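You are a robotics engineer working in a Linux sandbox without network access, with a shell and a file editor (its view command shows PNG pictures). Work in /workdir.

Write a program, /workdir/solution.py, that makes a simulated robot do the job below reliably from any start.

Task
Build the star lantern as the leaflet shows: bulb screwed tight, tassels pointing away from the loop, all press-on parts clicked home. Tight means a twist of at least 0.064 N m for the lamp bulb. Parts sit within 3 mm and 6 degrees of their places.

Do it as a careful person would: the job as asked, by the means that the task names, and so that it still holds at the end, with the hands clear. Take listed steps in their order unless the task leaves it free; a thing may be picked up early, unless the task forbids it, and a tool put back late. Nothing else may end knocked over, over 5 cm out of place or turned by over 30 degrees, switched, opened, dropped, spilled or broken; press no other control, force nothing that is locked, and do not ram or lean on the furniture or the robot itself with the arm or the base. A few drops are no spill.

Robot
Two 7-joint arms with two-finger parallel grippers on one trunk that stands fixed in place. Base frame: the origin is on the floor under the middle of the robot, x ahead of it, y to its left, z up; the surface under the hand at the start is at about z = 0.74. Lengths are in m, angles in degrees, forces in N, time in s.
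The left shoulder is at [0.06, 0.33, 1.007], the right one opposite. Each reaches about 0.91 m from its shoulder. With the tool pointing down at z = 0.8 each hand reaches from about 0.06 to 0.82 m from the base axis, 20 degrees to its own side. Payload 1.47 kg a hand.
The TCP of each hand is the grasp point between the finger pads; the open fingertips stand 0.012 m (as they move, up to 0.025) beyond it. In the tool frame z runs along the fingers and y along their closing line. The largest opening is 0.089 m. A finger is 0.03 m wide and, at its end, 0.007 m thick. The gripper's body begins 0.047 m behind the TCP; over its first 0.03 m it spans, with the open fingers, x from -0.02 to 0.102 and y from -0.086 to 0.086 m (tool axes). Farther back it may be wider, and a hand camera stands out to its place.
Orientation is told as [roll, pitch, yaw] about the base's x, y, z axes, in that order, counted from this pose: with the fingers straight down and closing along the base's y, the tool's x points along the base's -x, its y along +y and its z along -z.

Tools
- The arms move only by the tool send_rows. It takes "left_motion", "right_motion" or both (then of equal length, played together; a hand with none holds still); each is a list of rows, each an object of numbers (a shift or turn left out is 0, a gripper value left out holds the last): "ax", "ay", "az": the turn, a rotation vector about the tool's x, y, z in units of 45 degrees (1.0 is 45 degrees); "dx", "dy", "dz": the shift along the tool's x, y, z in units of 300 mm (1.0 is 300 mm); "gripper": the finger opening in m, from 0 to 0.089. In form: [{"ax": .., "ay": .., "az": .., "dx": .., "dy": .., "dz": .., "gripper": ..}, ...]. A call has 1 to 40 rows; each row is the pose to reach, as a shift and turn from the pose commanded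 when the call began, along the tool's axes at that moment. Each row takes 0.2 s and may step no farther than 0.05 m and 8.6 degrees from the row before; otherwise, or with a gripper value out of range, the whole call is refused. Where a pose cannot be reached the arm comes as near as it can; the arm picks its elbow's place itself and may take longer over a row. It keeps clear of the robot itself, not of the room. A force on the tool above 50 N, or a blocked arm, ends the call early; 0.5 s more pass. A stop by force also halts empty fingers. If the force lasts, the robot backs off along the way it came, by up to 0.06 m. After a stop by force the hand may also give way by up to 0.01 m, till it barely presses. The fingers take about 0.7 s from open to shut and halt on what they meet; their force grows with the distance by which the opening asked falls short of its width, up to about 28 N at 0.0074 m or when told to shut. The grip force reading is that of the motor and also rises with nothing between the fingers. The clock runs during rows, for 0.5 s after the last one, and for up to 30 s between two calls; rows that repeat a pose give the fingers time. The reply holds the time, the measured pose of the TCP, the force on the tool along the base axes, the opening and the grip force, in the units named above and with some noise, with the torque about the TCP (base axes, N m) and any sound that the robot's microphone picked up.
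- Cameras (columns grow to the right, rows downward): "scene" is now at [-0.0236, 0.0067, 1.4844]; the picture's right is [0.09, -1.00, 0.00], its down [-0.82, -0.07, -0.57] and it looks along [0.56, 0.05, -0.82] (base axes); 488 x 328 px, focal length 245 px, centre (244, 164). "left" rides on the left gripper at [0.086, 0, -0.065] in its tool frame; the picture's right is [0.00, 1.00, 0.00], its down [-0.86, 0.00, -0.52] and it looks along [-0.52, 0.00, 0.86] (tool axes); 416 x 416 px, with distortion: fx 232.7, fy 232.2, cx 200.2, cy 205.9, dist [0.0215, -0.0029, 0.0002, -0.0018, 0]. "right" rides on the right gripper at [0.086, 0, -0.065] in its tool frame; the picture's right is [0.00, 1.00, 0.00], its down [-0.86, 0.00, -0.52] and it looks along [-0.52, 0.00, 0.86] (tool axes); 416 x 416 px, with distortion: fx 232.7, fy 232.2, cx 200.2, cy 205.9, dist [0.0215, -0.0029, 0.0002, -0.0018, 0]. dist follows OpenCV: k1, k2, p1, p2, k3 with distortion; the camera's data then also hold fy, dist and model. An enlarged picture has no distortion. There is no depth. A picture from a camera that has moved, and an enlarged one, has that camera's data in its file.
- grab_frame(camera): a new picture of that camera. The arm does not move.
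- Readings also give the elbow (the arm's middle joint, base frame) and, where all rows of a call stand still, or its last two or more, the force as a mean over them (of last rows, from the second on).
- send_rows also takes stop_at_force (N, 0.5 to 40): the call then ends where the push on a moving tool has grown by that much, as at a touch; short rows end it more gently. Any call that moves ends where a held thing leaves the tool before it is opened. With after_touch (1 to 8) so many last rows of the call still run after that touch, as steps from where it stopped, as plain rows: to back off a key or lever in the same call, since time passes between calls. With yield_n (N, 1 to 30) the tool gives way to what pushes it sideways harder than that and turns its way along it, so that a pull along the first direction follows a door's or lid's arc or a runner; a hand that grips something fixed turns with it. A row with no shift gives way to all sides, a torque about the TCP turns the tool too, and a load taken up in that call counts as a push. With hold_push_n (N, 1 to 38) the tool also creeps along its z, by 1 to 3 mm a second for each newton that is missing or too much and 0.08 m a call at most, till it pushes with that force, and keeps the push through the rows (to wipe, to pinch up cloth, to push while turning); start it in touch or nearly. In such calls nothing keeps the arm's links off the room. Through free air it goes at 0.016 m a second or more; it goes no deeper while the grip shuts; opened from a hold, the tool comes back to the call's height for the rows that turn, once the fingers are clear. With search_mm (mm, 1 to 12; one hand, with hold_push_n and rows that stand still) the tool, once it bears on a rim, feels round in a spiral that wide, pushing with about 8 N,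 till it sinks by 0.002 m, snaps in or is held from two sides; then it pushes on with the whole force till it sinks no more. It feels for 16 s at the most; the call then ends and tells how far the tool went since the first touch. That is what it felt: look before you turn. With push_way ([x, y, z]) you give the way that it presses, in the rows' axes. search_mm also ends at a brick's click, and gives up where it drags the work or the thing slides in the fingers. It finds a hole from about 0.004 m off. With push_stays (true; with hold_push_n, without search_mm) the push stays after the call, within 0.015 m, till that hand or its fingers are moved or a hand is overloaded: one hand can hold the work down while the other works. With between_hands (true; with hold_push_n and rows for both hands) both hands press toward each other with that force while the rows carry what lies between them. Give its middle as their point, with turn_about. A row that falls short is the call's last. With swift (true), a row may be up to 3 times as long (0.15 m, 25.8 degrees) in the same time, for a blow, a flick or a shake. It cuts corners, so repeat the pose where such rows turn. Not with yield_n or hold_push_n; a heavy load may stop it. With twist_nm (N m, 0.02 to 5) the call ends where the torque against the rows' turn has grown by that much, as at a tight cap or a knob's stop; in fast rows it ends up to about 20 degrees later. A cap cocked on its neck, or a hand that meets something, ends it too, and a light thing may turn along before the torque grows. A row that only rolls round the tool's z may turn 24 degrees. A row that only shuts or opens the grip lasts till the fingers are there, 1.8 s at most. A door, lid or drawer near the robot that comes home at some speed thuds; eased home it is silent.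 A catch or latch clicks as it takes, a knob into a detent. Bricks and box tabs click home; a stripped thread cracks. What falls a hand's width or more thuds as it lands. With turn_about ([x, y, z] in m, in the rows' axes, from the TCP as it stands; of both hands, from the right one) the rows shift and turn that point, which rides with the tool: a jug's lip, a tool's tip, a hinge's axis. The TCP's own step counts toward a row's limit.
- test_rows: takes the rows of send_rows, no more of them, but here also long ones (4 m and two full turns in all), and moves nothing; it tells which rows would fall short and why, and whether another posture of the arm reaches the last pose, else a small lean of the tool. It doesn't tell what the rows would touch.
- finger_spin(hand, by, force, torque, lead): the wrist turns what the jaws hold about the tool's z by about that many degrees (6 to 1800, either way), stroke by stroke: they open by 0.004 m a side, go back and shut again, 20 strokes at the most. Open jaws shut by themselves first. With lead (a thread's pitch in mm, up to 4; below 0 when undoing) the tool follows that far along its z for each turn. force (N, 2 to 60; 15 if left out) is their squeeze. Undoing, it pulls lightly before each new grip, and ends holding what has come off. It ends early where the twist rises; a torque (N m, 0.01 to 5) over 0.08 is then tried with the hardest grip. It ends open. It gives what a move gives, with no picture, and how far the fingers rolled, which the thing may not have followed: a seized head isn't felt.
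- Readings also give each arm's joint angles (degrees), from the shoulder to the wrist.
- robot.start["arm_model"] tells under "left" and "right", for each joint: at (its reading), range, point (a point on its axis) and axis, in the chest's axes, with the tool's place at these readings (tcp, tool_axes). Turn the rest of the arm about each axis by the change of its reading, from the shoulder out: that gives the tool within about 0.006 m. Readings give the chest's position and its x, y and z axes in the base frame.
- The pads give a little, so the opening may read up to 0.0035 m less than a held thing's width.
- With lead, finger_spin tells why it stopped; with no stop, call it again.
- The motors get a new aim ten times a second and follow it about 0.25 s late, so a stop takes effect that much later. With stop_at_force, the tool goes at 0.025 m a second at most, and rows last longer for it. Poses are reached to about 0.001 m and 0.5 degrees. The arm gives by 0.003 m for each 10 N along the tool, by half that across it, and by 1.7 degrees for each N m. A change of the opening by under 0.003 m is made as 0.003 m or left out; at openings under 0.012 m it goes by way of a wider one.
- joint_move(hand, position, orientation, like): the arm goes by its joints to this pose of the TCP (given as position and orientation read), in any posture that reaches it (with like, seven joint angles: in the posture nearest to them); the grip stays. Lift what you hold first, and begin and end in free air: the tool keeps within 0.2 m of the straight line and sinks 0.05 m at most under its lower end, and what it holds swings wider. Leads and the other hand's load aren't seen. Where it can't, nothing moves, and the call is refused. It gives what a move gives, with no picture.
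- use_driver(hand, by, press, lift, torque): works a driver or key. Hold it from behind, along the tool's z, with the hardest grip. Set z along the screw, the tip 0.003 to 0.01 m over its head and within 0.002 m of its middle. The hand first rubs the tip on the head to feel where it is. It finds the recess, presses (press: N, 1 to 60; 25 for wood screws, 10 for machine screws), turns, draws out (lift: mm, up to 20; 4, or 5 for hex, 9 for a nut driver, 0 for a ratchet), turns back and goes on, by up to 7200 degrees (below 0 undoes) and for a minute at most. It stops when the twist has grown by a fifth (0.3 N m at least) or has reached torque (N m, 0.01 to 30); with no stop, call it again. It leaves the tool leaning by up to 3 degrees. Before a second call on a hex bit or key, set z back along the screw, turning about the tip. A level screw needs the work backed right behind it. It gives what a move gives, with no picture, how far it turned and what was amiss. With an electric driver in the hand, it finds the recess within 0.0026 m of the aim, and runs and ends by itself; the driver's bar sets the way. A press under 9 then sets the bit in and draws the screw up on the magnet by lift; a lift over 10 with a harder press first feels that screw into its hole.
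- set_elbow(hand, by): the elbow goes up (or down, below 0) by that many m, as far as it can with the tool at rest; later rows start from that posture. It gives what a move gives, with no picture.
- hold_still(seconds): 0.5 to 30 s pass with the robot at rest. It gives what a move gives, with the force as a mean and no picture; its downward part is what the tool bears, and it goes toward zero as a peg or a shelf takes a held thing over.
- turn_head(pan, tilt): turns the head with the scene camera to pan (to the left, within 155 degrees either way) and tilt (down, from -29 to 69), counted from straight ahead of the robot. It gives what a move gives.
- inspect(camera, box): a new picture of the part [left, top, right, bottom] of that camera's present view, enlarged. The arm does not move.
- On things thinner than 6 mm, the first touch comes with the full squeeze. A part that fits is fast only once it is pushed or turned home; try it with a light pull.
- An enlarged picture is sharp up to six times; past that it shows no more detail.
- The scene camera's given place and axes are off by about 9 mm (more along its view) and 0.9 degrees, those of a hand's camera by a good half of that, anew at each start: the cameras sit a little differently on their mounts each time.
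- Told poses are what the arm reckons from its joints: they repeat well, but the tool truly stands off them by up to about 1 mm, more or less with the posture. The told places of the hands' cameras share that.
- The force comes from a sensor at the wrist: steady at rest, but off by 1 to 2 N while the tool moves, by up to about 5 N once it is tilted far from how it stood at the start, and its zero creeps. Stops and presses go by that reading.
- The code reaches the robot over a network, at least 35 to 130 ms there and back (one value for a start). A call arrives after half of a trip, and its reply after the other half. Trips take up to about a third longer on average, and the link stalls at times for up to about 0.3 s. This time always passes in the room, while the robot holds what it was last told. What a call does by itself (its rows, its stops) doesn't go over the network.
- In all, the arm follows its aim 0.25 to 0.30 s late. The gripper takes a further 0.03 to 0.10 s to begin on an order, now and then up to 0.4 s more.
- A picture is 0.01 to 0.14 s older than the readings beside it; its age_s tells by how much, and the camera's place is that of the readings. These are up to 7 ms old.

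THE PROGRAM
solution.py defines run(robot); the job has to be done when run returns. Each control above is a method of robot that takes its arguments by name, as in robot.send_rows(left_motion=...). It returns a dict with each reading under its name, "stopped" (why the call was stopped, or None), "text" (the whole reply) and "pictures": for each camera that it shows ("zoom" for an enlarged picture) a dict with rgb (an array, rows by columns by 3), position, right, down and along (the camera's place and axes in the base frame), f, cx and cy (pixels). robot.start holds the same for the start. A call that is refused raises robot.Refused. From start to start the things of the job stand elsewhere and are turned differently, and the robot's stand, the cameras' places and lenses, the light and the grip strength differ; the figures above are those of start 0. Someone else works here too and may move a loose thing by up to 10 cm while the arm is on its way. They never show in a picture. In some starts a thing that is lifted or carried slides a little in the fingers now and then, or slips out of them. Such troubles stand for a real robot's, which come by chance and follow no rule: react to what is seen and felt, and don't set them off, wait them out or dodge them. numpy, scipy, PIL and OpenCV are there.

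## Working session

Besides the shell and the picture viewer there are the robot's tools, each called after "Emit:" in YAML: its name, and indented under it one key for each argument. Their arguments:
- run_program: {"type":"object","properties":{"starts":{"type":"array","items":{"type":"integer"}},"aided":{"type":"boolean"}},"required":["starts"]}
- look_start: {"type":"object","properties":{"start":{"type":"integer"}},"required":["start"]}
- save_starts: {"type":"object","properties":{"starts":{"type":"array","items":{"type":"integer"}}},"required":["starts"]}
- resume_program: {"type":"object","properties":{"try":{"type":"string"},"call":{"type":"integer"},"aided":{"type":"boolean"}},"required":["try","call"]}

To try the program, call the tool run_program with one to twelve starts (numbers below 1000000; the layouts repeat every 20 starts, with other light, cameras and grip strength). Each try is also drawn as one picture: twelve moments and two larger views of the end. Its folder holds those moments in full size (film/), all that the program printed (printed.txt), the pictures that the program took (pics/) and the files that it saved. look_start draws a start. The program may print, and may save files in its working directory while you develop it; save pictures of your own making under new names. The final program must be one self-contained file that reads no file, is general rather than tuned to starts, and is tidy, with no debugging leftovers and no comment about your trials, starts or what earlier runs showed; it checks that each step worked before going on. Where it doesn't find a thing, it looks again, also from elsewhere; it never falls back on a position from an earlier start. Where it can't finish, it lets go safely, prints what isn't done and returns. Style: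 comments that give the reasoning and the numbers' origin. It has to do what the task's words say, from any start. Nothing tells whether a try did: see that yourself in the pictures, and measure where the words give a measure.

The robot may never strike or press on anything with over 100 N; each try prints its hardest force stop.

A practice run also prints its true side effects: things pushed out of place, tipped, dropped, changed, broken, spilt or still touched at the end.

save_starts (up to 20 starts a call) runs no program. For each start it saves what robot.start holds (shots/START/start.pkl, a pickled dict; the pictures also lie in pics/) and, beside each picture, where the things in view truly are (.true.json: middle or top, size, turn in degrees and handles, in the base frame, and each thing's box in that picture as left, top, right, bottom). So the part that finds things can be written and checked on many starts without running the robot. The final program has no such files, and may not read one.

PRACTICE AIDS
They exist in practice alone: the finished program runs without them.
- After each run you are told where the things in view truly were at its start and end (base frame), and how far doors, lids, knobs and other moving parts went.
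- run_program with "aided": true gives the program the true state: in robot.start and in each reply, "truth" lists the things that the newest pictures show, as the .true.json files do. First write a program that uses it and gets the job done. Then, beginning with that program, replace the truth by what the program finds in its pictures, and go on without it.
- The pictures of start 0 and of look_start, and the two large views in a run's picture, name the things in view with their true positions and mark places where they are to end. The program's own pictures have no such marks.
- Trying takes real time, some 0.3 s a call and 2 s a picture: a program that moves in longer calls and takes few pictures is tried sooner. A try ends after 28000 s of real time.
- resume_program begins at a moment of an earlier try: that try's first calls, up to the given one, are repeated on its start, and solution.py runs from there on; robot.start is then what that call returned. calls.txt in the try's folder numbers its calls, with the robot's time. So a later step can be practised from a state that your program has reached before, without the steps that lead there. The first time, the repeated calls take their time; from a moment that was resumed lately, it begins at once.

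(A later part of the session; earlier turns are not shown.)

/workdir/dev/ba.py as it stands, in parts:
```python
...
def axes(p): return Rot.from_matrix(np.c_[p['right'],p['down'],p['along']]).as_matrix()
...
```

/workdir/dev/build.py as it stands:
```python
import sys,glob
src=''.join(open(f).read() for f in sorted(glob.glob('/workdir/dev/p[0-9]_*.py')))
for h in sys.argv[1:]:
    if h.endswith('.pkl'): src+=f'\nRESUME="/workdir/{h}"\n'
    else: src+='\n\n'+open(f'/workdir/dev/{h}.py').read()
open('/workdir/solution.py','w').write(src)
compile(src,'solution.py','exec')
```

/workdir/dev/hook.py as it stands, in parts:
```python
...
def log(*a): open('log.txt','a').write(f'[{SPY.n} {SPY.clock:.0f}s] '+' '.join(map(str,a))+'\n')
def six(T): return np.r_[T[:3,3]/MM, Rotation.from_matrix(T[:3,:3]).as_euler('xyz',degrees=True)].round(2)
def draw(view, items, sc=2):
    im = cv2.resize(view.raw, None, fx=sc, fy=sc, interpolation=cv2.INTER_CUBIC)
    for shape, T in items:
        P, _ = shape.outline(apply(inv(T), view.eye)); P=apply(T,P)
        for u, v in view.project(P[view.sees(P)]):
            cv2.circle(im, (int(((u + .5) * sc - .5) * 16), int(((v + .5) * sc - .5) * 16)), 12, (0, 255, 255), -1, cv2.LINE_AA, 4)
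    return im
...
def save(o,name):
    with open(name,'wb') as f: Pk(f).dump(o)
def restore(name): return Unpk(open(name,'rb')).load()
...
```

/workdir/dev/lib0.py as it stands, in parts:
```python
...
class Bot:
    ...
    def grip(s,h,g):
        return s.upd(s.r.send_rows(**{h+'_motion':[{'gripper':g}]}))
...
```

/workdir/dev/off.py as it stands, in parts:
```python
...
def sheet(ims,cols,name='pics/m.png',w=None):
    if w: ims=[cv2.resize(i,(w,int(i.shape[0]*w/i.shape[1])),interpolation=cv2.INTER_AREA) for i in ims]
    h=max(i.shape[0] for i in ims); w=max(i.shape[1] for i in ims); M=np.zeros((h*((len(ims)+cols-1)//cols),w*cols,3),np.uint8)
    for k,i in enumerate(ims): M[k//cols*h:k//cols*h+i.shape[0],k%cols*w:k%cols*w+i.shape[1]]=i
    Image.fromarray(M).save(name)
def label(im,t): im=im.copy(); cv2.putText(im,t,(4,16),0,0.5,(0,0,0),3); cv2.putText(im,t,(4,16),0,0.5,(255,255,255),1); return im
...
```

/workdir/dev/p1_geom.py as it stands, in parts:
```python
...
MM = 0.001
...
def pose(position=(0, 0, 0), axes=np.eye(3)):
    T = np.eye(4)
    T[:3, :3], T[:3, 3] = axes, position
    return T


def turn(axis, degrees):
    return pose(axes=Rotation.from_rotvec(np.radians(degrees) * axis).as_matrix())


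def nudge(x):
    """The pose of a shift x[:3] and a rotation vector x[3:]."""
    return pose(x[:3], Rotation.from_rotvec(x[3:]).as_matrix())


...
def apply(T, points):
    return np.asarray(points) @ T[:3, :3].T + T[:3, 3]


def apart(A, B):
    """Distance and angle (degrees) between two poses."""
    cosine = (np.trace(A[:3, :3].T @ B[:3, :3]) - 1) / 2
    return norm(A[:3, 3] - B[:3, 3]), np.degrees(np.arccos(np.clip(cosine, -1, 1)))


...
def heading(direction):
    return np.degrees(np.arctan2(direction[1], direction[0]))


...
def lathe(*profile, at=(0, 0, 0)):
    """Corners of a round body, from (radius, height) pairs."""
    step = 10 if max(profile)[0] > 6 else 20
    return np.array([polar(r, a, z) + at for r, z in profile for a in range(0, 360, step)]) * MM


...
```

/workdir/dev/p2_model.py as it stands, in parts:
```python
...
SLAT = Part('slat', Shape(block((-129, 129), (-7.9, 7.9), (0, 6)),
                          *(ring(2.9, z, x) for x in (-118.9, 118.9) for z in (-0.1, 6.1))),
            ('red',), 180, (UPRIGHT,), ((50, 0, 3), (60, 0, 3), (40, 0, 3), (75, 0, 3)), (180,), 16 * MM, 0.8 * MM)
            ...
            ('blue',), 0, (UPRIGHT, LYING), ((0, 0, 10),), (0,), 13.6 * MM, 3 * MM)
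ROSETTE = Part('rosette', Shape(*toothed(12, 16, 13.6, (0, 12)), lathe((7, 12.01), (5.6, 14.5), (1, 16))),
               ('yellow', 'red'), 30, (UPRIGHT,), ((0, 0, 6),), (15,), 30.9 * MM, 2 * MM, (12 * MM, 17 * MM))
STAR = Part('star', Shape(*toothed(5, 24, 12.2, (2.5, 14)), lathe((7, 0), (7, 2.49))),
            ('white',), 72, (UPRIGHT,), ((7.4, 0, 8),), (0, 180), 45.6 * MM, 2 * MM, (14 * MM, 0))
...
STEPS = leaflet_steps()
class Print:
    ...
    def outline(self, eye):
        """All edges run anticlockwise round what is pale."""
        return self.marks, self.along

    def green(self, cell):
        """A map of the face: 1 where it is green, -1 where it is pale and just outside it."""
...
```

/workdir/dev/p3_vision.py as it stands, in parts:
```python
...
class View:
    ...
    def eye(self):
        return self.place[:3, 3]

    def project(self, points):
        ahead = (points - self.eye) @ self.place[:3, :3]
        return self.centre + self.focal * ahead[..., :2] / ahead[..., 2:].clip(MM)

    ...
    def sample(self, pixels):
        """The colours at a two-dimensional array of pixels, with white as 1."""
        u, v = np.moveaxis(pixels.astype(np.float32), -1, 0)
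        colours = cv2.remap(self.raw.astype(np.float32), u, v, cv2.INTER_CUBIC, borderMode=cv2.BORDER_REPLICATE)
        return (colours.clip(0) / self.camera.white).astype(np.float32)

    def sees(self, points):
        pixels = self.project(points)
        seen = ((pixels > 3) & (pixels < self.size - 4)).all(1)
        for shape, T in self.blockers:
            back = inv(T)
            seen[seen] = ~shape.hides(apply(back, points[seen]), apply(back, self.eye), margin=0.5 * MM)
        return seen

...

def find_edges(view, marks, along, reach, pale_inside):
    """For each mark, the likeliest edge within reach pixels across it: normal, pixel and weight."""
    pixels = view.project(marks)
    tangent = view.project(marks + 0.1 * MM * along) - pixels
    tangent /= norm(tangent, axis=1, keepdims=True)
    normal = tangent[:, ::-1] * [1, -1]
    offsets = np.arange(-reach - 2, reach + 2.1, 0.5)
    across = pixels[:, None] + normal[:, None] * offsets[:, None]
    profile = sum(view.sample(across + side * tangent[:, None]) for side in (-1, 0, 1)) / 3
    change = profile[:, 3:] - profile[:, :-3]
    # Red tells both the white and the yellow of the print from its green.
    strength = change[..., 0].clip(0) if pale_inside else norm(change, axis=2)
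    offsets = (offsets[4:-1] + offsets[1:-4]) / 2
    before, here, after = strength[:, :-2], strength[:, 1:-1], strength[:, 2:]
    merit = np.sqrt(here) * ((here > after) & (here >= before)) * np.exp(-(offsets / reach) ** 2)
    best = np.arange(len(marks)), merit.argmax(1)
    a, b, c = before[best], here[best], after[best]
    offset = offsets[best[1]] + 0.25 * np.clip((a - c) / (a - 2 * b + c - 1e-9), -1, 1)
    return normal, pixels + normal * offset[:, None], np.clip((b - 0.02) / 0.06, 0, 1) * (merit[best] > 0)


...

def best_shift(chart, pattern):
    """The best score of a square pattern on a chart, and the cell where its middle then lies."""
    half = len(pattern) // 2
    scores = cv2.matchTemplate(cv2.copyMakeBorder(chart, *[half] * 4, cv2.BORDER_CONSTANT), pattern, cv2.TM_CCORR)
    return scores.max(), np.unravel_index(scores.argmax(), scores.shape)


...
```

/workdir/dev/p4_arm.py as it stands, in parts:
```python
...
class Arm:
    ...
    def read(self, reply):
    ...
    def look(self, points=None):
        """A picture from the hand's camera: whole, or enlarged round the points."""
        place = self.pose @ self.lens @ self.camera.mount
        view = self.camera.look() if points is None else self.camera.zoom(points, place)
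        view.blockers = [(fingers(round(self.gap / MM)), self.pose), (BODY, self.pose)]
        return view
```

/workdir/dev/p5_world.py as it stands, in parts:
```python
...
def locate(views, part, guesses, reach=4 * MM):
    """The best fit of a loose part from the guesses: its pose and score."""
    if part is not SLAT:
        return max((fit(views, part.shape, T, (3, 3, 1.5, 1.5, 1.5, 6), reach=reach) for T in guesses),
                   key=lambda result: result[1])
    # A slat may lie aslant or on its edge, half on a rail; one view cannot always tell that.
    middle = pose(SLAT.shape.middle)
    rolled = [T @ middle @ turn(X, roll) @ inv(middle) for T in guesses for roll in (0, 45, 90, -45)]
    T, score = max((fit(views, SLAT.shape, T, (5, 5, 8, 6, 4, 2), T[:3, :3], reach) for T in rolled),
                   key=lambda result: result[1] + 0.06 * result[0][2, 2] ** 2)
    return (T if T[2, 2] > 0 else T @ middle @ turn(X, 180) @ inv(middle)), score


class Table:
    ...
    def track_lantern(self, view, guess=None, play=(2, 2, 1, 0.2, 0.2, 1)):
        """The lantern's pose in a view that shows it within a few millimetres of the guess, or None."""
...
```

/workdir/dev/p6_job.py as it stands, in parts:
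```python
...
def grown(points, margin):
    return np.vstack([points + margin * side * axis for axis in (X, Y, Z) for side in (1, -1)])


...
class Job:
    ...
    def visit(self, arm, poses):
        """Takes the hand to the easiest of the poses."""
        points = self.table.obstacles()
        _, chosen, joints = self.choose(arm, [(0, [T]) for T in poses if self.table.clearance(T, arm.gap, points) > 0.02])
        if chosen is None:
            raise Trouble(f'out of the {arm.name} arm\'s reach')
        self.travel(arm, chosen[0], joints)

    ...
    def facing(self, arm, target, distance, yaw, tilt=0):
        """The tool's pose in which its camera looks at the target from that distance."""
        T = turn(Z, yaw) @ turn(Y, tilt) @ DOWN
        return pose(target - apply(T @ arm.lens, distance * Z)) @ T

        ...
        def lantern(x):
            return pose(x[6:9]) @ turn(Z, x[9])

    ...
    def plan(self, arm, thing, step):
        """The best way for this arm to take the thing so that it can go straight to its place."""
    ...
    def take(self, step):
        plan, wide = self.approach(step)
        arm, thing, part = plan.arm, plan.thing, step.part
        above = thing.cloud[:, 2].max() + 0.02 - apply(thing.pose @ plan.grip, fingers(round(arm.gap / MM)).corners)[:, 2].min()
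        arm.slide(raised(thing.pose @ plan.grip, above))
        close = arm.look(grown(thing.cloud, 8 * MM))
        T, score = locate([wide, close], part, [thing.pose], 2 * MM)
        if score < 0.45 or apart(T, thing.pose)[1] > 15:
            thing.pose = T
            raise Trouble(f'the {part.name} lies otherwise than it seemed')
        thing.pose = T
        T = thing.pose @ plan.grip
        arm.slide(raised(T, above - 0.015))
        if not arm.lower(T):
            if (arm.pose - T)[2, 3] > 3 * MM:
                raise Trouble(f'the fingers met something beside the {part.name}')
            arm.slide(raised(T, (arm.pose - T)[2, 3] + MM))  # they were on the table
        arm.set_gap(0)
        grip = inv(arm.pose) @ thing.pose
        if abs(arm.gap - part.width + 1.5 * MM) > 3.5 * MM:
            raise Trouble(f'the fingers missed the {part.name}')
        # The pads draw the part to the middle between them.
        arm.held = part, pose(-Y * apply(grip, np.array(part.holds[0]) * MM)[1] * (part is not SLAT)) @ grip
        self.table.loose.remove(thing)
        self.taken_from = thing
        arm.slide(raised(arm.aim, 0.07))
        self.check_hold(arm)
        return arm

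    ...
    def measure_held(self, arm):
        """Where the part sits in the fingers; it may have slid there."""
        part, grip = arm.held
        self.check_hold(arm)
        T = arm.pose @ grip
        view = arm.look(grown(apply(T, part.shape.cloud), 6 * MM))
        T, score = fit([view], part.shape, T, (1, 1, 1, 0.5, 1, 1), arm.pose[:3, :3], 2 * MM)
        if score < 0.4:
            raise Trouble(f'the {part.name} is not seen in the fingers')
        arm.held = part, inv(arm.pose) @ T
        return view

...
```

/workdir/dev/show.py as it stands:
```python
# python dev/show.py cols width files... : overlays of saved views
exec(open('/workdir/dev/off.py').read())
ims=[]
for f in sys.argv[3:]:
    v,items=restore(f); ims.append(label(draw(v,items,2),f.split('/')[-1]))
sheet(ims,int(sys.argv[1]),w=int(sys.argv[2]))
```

View /workdir/pics/m.png

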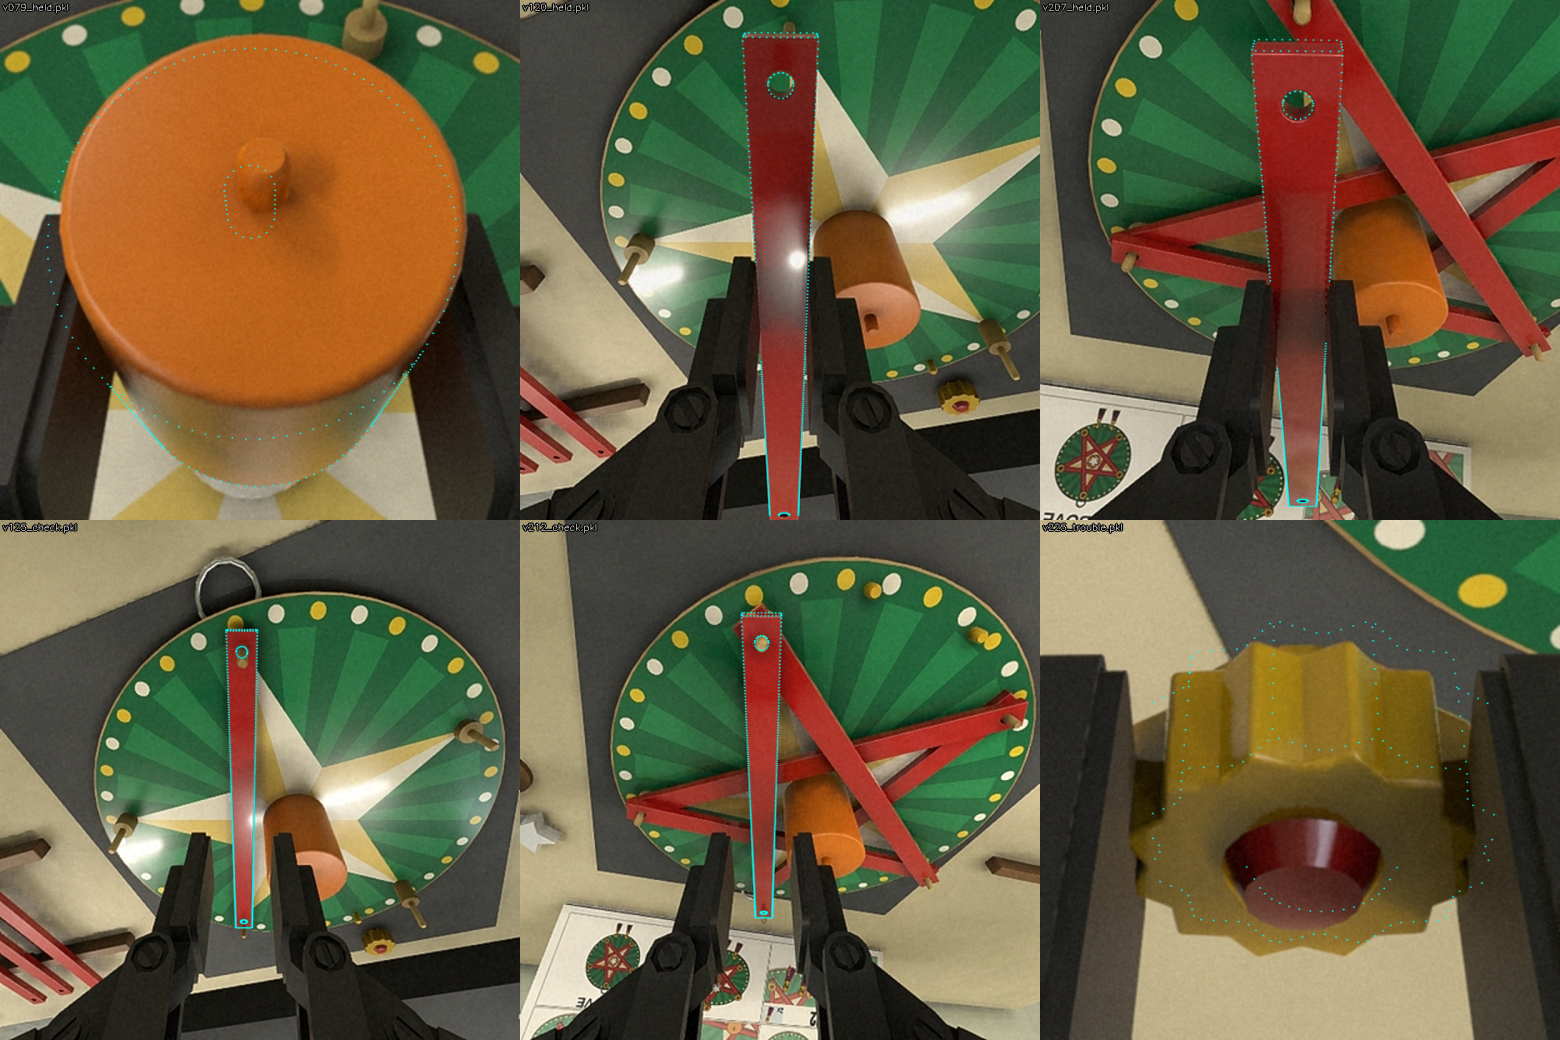

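```bash
cd /workdir && python - <<'EOF'
s=open('dev/p3_vision.py').read()
a=s.index('def find_edges'); b=s.index('def best_shift')
s=s[:a]+'''def find_edges(view, marks, along, reach, unit, pale_inside, vote):
    """For each mark, the likeliest edge within reach across it: its normal, its pixel and a weight.

    reach is in units of so many pixels. With vote, the marks first agree on a common shift.
    """
    pixels = view.project(marks)
    tangent = view.project(marks + 0.1 * MM * along) - pixels
    tangent /= norm(tangent, axis=1, keepdims=True)
    normal = tangent[:, ::-1] * [1, -1]
    offsets = np.arange(-reach - 2, reach + 2.1, 0.5)
    across = pixels[:, None] + normal[:, None] * offsets[:, None] * unit
    profile = sum(view.sample(across + side * unit * tangent[:, None]) for side in (-1, 0, 1)) / 3
    change = profile[:, 3:] - profile[:, :-3]
    # Red tells both the white and the yellow of the print from its green.
    strength = change[..., 0].clip(0) if pale_inside else norm(change, axis=2)
    offsets = (offsets[4:-1] + offsets[1:-4]) / 2
    before, here, after = strength[:, :-2], strength[:, 1:-1], strength[:, 2:]
    rows, expected, spread = np.arange(len(marks)), np.zeros(len(marks)), reach
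    if vote:
        shifts = np.array([shift for shift in itertools.product(offsets[::2], repeat=2) if norm(shift) <= reach])
        columns = (2 * (shifts @ normal.T - offsets[0])).round().astype(int).clip(0, len(offsets) - 1)
        votes = np.sqrt(here.clip(0, 0.3))[rows, columns].mean(1) * (1 - 0.1 * (norm(shifts, axis=1) / reach) ** 2)
        expected, spread = normal @ shifts[votes.argmax()], max(2, reach / 2)
    merit = np.sqrt(here) * ((here > after) & (here >= before)) * np.exp(-((offsets - expected[:, None]) / spread) ** 2)
    best = rows, merit.argmax(1)
    a, b, c = before[best], here[best], after[best]
    offset = offsets[best[1]] + 0.25 * np.clip((a - c) / (a - 2 * b + c - 1e-9), -1, 1)
    return normal, pixels + normal * offset[:, None] * unit, np.clip((b - 0.02) / 0.06, 0, 1) * (merit[best] > 0)


def fit(views, model, T, play, axes=np.eye(3), reach=3 * MM):
    """Moves the model from T until its edges lie on those in the pictures.

    play holds the likely shifts (mm) and turns (degrees) along the given axes. Returns the pose
    and the share of the visible edges that was found in the worst view, about 0.8 for a true fit.
    """
    play = np.r_[np.array(play[:3]) * MM, np.radians(play[3:])]
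    pivot = pose(apply(T, model.marks.mean(0)), axes)
    start = inv(pivot) @ T
    x = np.zeros(6)

    def moved(x):
        return pivot @ nudge(x * play) @ start

    def misses(x):
        T = moved(x)
        return [((view.project(apply(T, marks)) - edge) * normal).sum(1) / unit
                for view, marks, normal, edge, unit in matches]

    for wide in (1, 0.7, 0.45, 0.2, 0, 0):
        matches, weights, spans = [], [], []
        for view in views:
            scale = view.focal / norm(pivot[:3, 3] - view.eye)
            unit = max(1, 0.25 * MM * scale)  # the shapes are true to about a quarter of a millimetre
            span = 2 * max(1.5, reach * scale / unit / 2) ** wide
            marks, along = model.outline(apply(inv(moved(x)), view.eye))
            seen = view.sees(apply(moved(x), marks))
            if seen.sum() < 20:
                return T, 0.0
            normal, edge, weight = find_edges(view, apply(moved(x), marks[seen]), along[seen] @ moved(x)[:3, :3].T,
                                              span, unit, model is PRINT, vote=wide == 1)
            matches.append((view, marks[seen], normal, edge, unit))
            weights.append(weight)
            spans.append(np.full(len(weight), span))
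        span = np.hstack(spans)
        slopes = (np.array([np.hstack(misses(x + 1e-3 * e)) for e in np.eye(6)]) - np.hstack(misses(x))).T / 1e-3
        for strictness in (1, 2, 4, 4) if wide == 1 else (3, 4, 4):
            miss = np.hstack(misses(x))
            w = np.hstack(weights) / (1 + (strictness * miss / span) ** 2) ** 2 / (0.5 * span) ** 2
            x = x - np.linalg.solve(slopes.T @ (slopes * w[:, None]) + np.eye(6), slopes.T @ (w * miss) + x)
    return moved(x), min(np.mean(weight * np.exp(-(miss / 1.2) ** 2)) for weight, miss in zip(weights, misses(x)))


'''+s[b:]
open('dev/p3_vision.py','w').write(s)
s=open('dev/p2_model.py').read()
s=s.replace("lathe((7, 12.01), (5.6, 14.5), (1, 16))","lathe((7, 12.01), (4.8, 16))")
open('dev/p2_model.py','w').write(s)
s=open('dev/p5_world.py').read()
s=s.replace("""    rolled = [T @ middle @ turn(X, roll) @ inv(middle) for T in guesses for roll in (0, 45, 90, -45)]
    T, score = max((fit(views, SLAT.shape, T, (5, 5, 8, 6, 4, 2), T[:3, :3], reach) for T in rolled),
                   key=lambda result: result[1] + 0.06 * result[0][2, 2] ** 2)
""","""    fits = []
    for T, roll in itertools.product(guesses, (0, 45, 90, -45)):
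        T = T @ middle @ turn(X, roll - np.degrees(np.arctan2(T[2, 1], T[2, 2])))
        fits.append(fit(views, SLAT.shape, T @ inv(middle), (5, 5, 8, 6 if roll % 90 else 0.1, 4, 2), T[:3, :3], reach))
    T, score = max(fits, key=lambda result: result[1] + 0.06 * (result[0][2, 2] > 0.99))
""")
open('dev/p5_world.py','w').write(s)
EOF
grep -E "^(22[2-4]) " runs/026_start1/calls.log | cut -c1-150
cat > dev/t2.py <<'EOF'
exec(open('dev/off.py').read())
ims=[]; rng=np.random.default_rng(0)
for f in ['runs/023_start1/v050_held.pkl','runs/026_start1/v079_held.pkl','runs/026_start1/v188_held.pkl','runs/026_start1/v225_trouble.pkl']:
    v,[(m,T0)]=restore(f); tool=v.blockers[0][1]; t0=time.time()
    T,sc=fit([v],m,T0,(1.5,1.5,1.5,2,2,2),tool[:3,:3],4*MM); dt=time.time()-t0
    print(f[-14:],round(sc,2),six(inv(tool)@T)-six(inv(tool)@T0),round(dt,2))
    ims.append(label(draw(v,[(m,T)]),f'{sc:.2f}'))
    R=[]
    for k in range(10):
        U=pose(rng.normal(0,1.5*MM,3))@T@nudge(np.r_[0,0,0,np.radians(rng.normal(0,2,3))]); U,s=fit([v],m,U,(1.5,1.5,1.5,2,2,2),tool[:3,:3],4*MM); R.append(f'{s:.2f}/{apart(U,T)[0]/MM:.1f}')
    print(*R)
sheet(ims,4,w=450)
EOF
python dev/t2.py
```

```text
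222 407.4 send_rows right [336.9 -91.2 773.3] [0.1, -7.6, -179.8] F[0.0, -0.1, -0.1] T[0.02, 0.01, 0.01] gap 0.0299    
223 408.9 send_rows right [336.4 -91.4 844.1] [0.0, -7.5, -179.8] F[0.2, 0.0, -0.2] T[-0.01, 0.02, 0.0] gap 0.0299    
224 411.7 joint_move right [642.  -53.7 864.6] [0.1, -8.2, 74.1] F[-0.1, 0.0, -0.3] T[0.01, -0.01, 0.01] gap 0.0299    
/v050_held.pkl 0.91 [-0.4  -0.05  0.11  0.01 -0.4   0.27] 0.01
0.91/0.1 0.82/1.2 0.46/3.3 0.85/1.0 0.91/0.1 0.88/0.2 0.85/1.3 0.91/0.2 0.85/1.0 0.82/1.1
/v079_held.pkl 0.71 [ 1.08  0.55  0.2  -2.56 -0.76  3.04] 0.02
0.87/1.0 0.61/1.5 0.87/1.0 0.86/1.0 0.85/1.0 0.80/1.0 0.80/1.0 0.78/1.1 0.86/1.0 0.87/1.0
/v188_held.pkl 0.84 [ 0.93 -0.02 -1.09 -0.88  0.21 -0.03] 0.01
0.84/0.9 0.85/0.3 0.84/0.7 0.85/0.6 0.84/0.6 0.84/0.5 0.81/2.3 0.84/0.9 0.84/1.0 0.81/1.0
25_trouble.pkl 0.69 [-2.67 -1.77  0.55  0.55  0.44 -0.2 ] 0.03
0.70/0.1 0.43/1.3 0.70/0.3 0.70/0.2 0.68/0.4 0.68/2.7 0.58/1.8 0.68/1.2 0.68/0.4 0.51/1.4
```

View /workdir/pics/m.png

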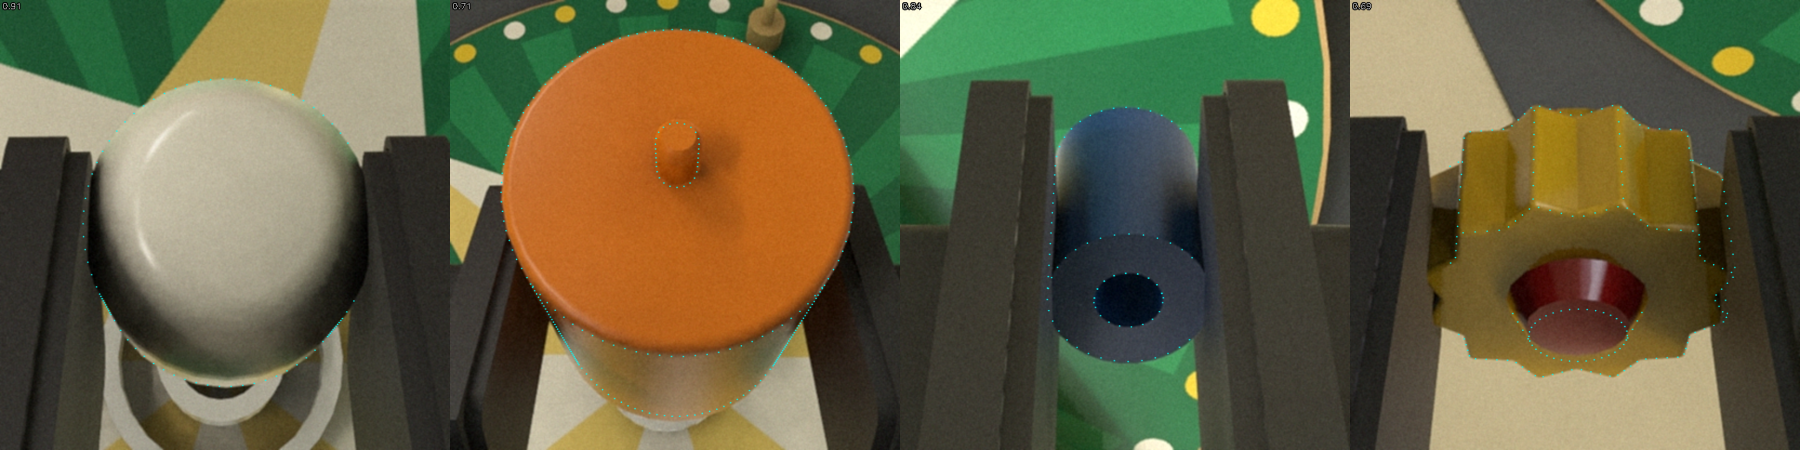

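```bash
cd /workdir && python - <<'EOF'
s=open('dev/p6_job.py').read()
s=s.replace("""        T, score = fit([view], part.shape, T, (1, 1, 1, 0.5, 1, 1), arm.pose[:3, :3], 2 * MM)
""","""        T, _ = fit([view], part.shape, T, (1, 1.5, 0.7, 2, 2, 2), arm.pose[:3, :3], 4 * MM)
        T, score = fit([view], part.shape, T, (0.5, 0.5, 0.3, 1, 1, 1), arm.pose[:3, :3], 1.5 * MM)
""")
open('dev/p6_job.py','w').write(s)
EOF
python dev/build.py hook runs/026_start1/job212.pkl; grep -n "" runs/026_start1/calls.txt | sed -n '1p;147p;212p;$p'
```

```text
1:1 0.1 s inspect
147:147 289.1 s send_rows
212:212 390.2 s inspect
225:225 411.8 s inspect
```

Emit:
resume_program:
  try: "runs/026_start1"
  call: 212

```text
start 1: the program ran to its end; ended at 560 s after 135 calls; force stops 0; side effects: star crown is still touched; picture: runs/027_start1/film.png
truly, at the start (base frame, m): lantern back middle [0.529, -0.05, 0.766], turned -90.0 degrees; star slat middle [0.451, 0.169, 0.757], turned -9.0 degrees; star slat middle [0.483, 0.221, 0.757], turned 0.0 degrees; star slat middle [0.487, 0.265, 0.757], turned 0.0 degrees; star slat middle [0.479, 0.309, 0.757], turned 0.0 degrees; star slat middle [0.525, 0.374, 0.755], turned -9.0 degrees; spacer bead middle [0.617, -0.377, 0.749], turned 21.0 degrees; rosette middle [0.332, -0.092, 0.75], turned -45.0 degrees; rosette middle [0.496, -0.351, 0.748], turned -74.0 degrees; rosette middle [0.754, -0.41, 0.748], turned -163.0 degrees; rosette middle [0.685, -0.373, 0.748], turned 86.0 degrees; rosette middle [0.63, -0.464, 0.748], turned 83.0 degrees; lamp bulb middle [0.519, -0.264, 0.752], turned -97.0 degrees; lamp shade middle [0.473, -0.498, 0.764], turned 152.0 degrees; centre star middle [0.629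, -0.263, 0.747], turned -79.0 degrees; tassel middle [0.313, -0.306, 0.749], turned 160.0 degrees
truly, at the end (base frame, m): lantern back middle [0.53, -0.05, 0.766], turned -91.0 degrees; star slat middle [0.531, -0.013, 0.753], turned -19.0 degrees; star slat middle [0.487, -0.072, 0.759], turned -54.0 degrees; star slat middle [0.557, -0.05, 0.765], turned -91.0 degrees; star slat middle [0.488, -0.027, 0.771], turned 54.0 degrees; star slat middle [0.531, -0.086, 0.777], turned -163.0 degrees; spacer bead middle [0.644, -0.052, 0.765], turned -23.0 degrees; rosette middle [0.644, -0.051, 0.789], turned -150.0 degrees; rosette middle [0.418, 0.024, 0.77], turned -30.0 degrees; rosette middle [0.417, -0.123, 0.789], turned 149.0 degrees; rosette middle [0.556, -0.169, 0.777], turned 119.0 degrees; rosette middle [0.559, 0.068, 0.783], turned -121.0 degrees; lamp bulb middle [0.519, -0.05, 0.774], turned -81.0 degrees; lamp shade middle [0.519, -0.05, 0.782], turned -122.0 degrees; centre star middle [0.526, -0.049, 0.842], turned -18.0 degrees; tassel middle [0.313, -0.306, 0.749], turned 160.0 degrees
EXC
```

```bash
cd /workdir && cat runs/027_start1/log.txt | cut -c1-170 | grep -v "lantern 0.[89]" | head -90
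```

```text
[212 0s] ===== rosette 1 real 0
[212 0s] plan rosette 1 right cost 1.3 at [334.43 -91.99 741.19  -0.32  -0.58  15.54] grip [  3.06  -0.82  28.57   0.    -8.   165.  ] tilt 7 cpu 1.5
[221 399s]   lower True short by [-0.14 -0.25 -0.24] F [-0.1 -0.3 -0.1]
[225 405s] held 0.57 change [-1.67  1.73  0.31  0.53  0.41 -0.47] gap 0.0299
[228 409s]   lower False short by [0.24 0.66 6.73] F [ 0.  -0.2  0.6]
[232 413s]     heard: snap
[233 414s]   bear 16 went [-0.1 -0.5 -1.4] F [-1.1 -0.5  2.3]
[236 416s] check rosette 1 0.84 [ 0.06  0.03  4.01  0.14 -0.14  0.27]
[236 416s] ===== rosette 2 real 40
[236 416s] plan rosette 2 right cost 0.6 at [ 496.93 -351.76  740.43    0.24   -0.69   16.47] grip [ 2.24  2.24 28.57  0.    8.   45.  ] tilt 7 cpu 0.7
[243 427s]   lower True short by [-0.11 -0.47 -0.35] F [ 0.  -0.2 -0.2]
[249 433s] held 0.74 change [ 0.01 -1.92 -0.98  0.45 -0.05 -1.05] gap 0.0299
[252 438s]   lower False short by [-0.34  0.6   4.13] F [-0.5  0.3  0.4]
[254 440s]     heard: snap
[255 441s]   bear 16 went [-0.1 -0.1 -1.2] F [-0.1  2.1 -0.4]
[258 443s] check rosette 2 0.86 [-0.07  0.02  3.6   0.17  0.    0.8 ]
[258 443s] ===== rosette 3 real 71
[258 443s] plan rosette 3 right cost 0.4 at [ 687.85 -373.41  740.49   -0.75   -0.7    25.62] grip [ 0.    0.   26.81  0.    0.   15.  ] tilt 1 cpu 0.5
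[265 453s]   lower True short by [ 0.08  0.29 -0.25] F [-0.2  0.1 -0.1]
[269 457s] held 0.70 change [-0.07 -1.83 -0.13  0.72 -0.74  0.08] gap 0.0299
[272 461s]     heard: snap
[272 461s]   lower False short by [0.14 0.91 3.43] F [-0.2  1.8 -1.1]
[275 464s] check rosette 3 0.84 [ 0.06  0.01  3.33  0.11 -0.03  0.52]
[275 464s] ===== rosette 4 real 91
[275 464s] plan rosette 4 right cost 0.8 at [ 631.94 -464.24  740.49   -0.67   -0.71   23.67] grip [ 3.06  0.82 28.57  0.    8.   15.  ] tilt 8 cpu 1.0
[282 473s]   lower True short by [-0.03  0.19 -0.86] F [-0.4 -0.1 -0.1]
[288 482s] held 0.75 change [-1.84 -1.27  0.04  0.07  1.8   0.27] gap 0.0299
[291 486s]   lower False short by [-0.62  0.44 11.75] F [-0.4  0.2 -0.2]
[293 489s]   lower False short by [ 0.14 -0.28 11.45] F [-0.1  0.1 -0.2]
[295 491s]   lower False short by [ 0.31  0.15 12.05] F [-0.3 -0.3  0.5]
[297 494s]   lower False short by [ 0.49 -0.1  11.95] F [-0.1  0.2  0.4]
[299 496s]   lower False short by [ 0.26 -0.23 11.75] F [-0.2  0.   0.1]
[301 500s]   lower False short by [0.51 0.01 4.95] F [-0.2  1.1  1.1]
[305 504s]     heard: snap
[306 505s]   bear 16 went [-0.7  0.4 -1.3] F [ 0.9  2.8 -0.4]
[309 507s] check rosette 4 0.83 [-0.03  0.07  3.47 -0.16 -0.12 -0.11]
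[309 507s] ===== rosette 5 real 148
[309 507s] plan rosette 5 right cost 1.4 at [ 757.83 -410.18  739.8    -0.75   -0.66   17.08] grip [  2.48  -2.48  30.04   0.    16.   135.  ] tilt 17 cpu 1.4
[319 523s]   lower True short by [0.35 0.17 0.47] F [-0.3 -0.3 -0.1]
[325 533s] held 0.74 change [-0.06  2.67 -0.65  0.79  0.82 -1.03] gap 0.0299
[328 537s]   lower False short by [0.02 0.28 5.36] F [-0.8 -0.2  0.9]
[330 540s]     heard: snap
[331 540s]   bear 16 went [-0.3  0.2 -1.2] F [-0.1  1.9 -0.3]
[334 543s] check rosette 5 0.86 [-0.05  0.03  3.72  0.13  0.02  0.26]
[334 543s] ===== star real 187
[334 543s] plan star right cost 0.3 at [ 628.97 -261.62  737.53   -0.07   -0.56   10.72] grip [-5.99 -4.35 25.5   0.    0.   36.  ] tilt 1 cpu 0.3
[341 552s]   lower True short by [-0.17  0.46  0.38] F [-0.4 -0.1  0.1]
[347 560s] TROUBLE the star is not seen in the fingers measure_held 0.71 0.32 0.32
[347 560s] sert(arm, step)
  File "solution.py", line 1271, in insert
    T = self.take_aim(arm, step)
  File "solution.py", line 1261, in take_aim
    view = self.measure_held(arm)
  File "solution.py", line 1433, in g
    r=f(self,*a,**k)
  File "solution.py", line 1255, in measure_held
    raise Trouble(f'the {part.name} is not seen in the fingers')
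<run_path>.Trouble: the star is not seen in the fingers

[347 560s] end real 201
```

```bash
cd /workdir && python dev/show.py 3 600 runs/027_start1/v249_held.pkl runs/027_start1/v325_held.pkl runs/027_start1/v347_trouble.pkl
```

```text
(no output)
```

View /workdir/pics/m.png

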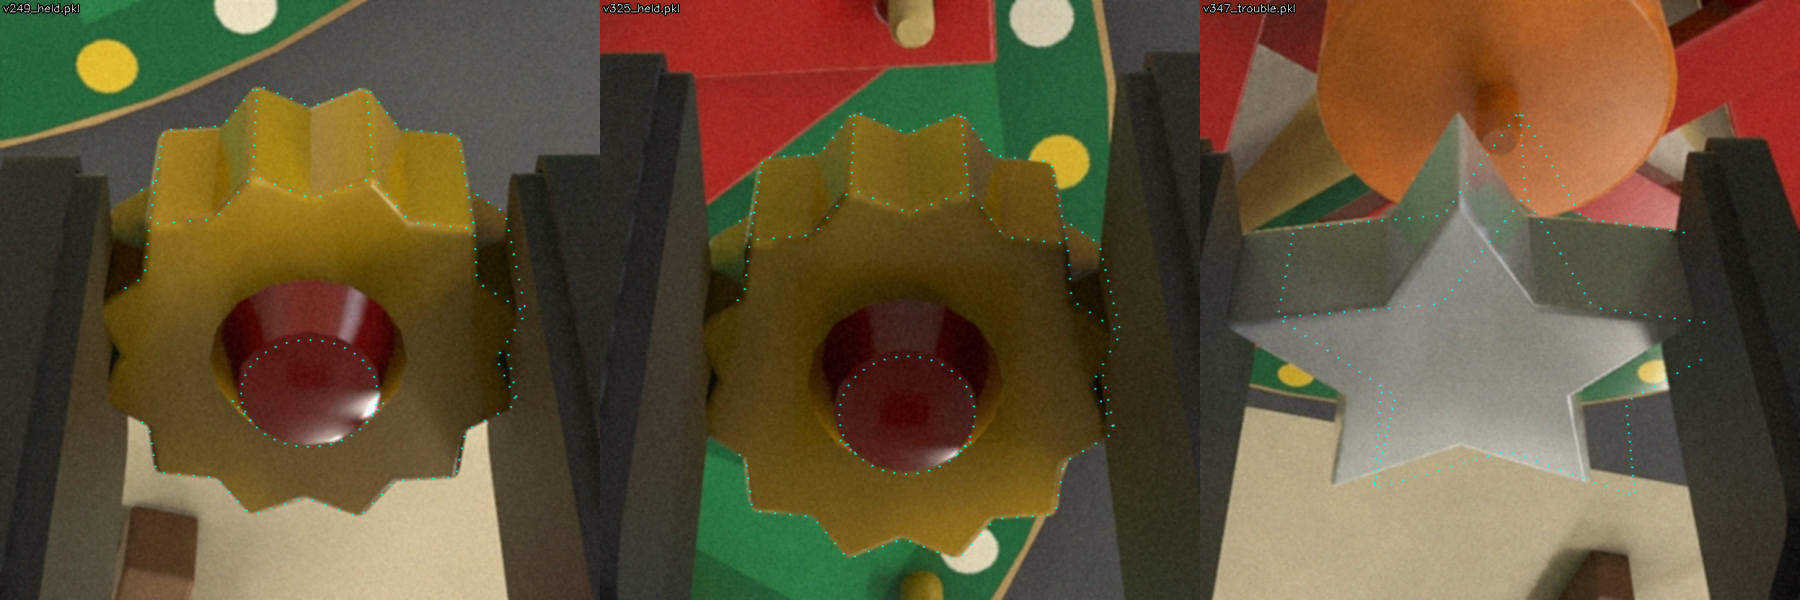

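```bash
cd /workdir && python - <<'EOF'
s=open('dev/p6_job.py').read()
s=s.replace("""        arm.held = part, pose(-Y * apply(grip, np.array(part.holds[0]) * MM)[1] * (part is not SLAT)) @ grip
""","""        grip[1, 3] = inv(plan.grip)[1, 3]
        arm.held = part, grip
""")
open('dev/p6_job.py','w').write(s)
EOF
cat > dev/e2.py <<'EOF'
def _run(robot):
    job=Job(robot); t=job.table; arm=job.right
    things=[(t.lantern@s.seat,s.part) for s in STEPS if s.name in('rosette 3','rosette 4')]+[(x.pose,x.part) for x in t.loose if x.part is STAR]
    for T,part in things:
        c=T[:3,3]+0.008*Z
        try:
            out=heading(c-t.lantern[:3,3])
            job.visit(arm,[job.facing(arm,c+[0,0,-0.0],0.2,out+a,l) for a in (180,150,210,120,240,90,270) for l in (-35,-42)])
        except Trouble: continue
        v=arm.look(); 
        L=t.track_lantern(v); log(None if L is None else six(inv(t.lantern)@L), six(v.place))
        v=arm.look(grown(apply(T,part.shape.cloud),0.01)); save((v,[(part.shape,T if L is None or part is STAR else L@inv(t.lantern)@T)]),f'v{SPY.n}_side.pkl')
EOF
python dev/build.py hook e2 runs/027_start1/job334.pkl
```

```text
(no output)
```

Emit:
resume_program:
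  try: "runs/027_start1"
  call: 334

```text
start 1: the program ran to its end; ended at 550 s after 7 calls; force stops 1, the hardest at 58 N; side effects: star back is still touched; picture: runs/028_start1/film.png
truly, at the start (base frame, m): lantern back middle [0.529, -0.05, 0.766], turned -90.0 degrees; star slat middle [0.451, 0.169, 0.757], turned -9.0 degrees; star slat middle [0.483, 0.221, 0.757], turned 0.0 degrees; star slat middle [0.487, 0.265, 0.757], turned 0.0 degrees; star slat middle [0.479, 0.309, 0.757], turned 0.0 degrees; star slat middle [0.525, 0.374, 0.755], turned -9.0 degrees; spacer bead middle [0.617, -0.377, 0.749], turned 21.0 degrees; rosette middle [0.332, -0.092, 0.75], turned -45.0 degrees; rosette middle [0.496, -0.351, 0.748], turned -74.0 degrees; rosette middle [0.754, -0.41, 0.748], turned -163.0 degrees; rosette middle [0.685, -0.373, 0.748], turned 86.0 degrees; rosette middle [0.63, -0.464, 0.748], turned 83.0 degrees; lamp bulb middle [0.519, -0.264, 0.752], turned -97.0 degrees; lamp shade middle [0.473, -0.498, 0.764], turned 152.0 degrees; centre star middle [0.629, -0.263, 0.747], turned -79.0 degrees; tassel middle [0.313, -0.306, 0.749], turned 160.0 degrees
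truly, at the end (base frame, m): lantern back middle [0.499, -0.005, 0.766], turned -100.0 degrees; star slat middle [0.506, 0.032, 0.753], turned -28.0 degrees; star slat middle [0.454, -0.02, 0.759], turned -64.0 degrees; star slat middle [0.526, -0.01, 0.765], turned -100.0 degrees; star slat middle [0.461, 0.025, 0.771], turned 44.0 degrees; star slat middle [0.493, -0.041, 0.777], turned -172.0 degrees; spacer bead middle [0.611, -0.023, 0.765], turned -30.0 degrees; rosette middle [0.499, -0.351, 0.748], turned -68.0 degrees; rosette middle [0.376, -0.058, 0.79], turned 141.0 degrees; rosette middle [0.556, -0.204, 0.75], turned -115.0 degrees; rosette middle [0.546, 0.108, 0.783], turned -130.0 degrees; lamp shade middle [0.488, -0.003, 0.782], turned -132.0 degrees; centre star middle [0.629, -0.263, 0.747], turned -79.0 degrees; tassel middle [0.313, -0.306, 0.749], turned 160.0 degrees; tassel middle [0.413, -0.432, 0.749], turned 92.0 degrees; leaflet middle [0.863, -0.046, 0.873], turned -92.0 degrees
```

```bash
cd /workdir && cat runs/028_start1/log.txt | cut -c1-170; python dev/show.py 3 600 runs/028_start1/v*side.pkl
```

```text
[336 542s] [ 0.02 -0.39  0.02 -0.04 -0.08  0.04] [ 519.95 -347.21  848.5   113.05    0.04  166.85]
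[340 548s] TROUBLE the right arm was stopped on its way: stopped (right hand): the force on the tool passed its limit at 58 N (the readings are from after the stop); the 
[341 550s] TROUBLE the right arm was stopped on its way: None swing 0.82
[341 550s] end real 22
```

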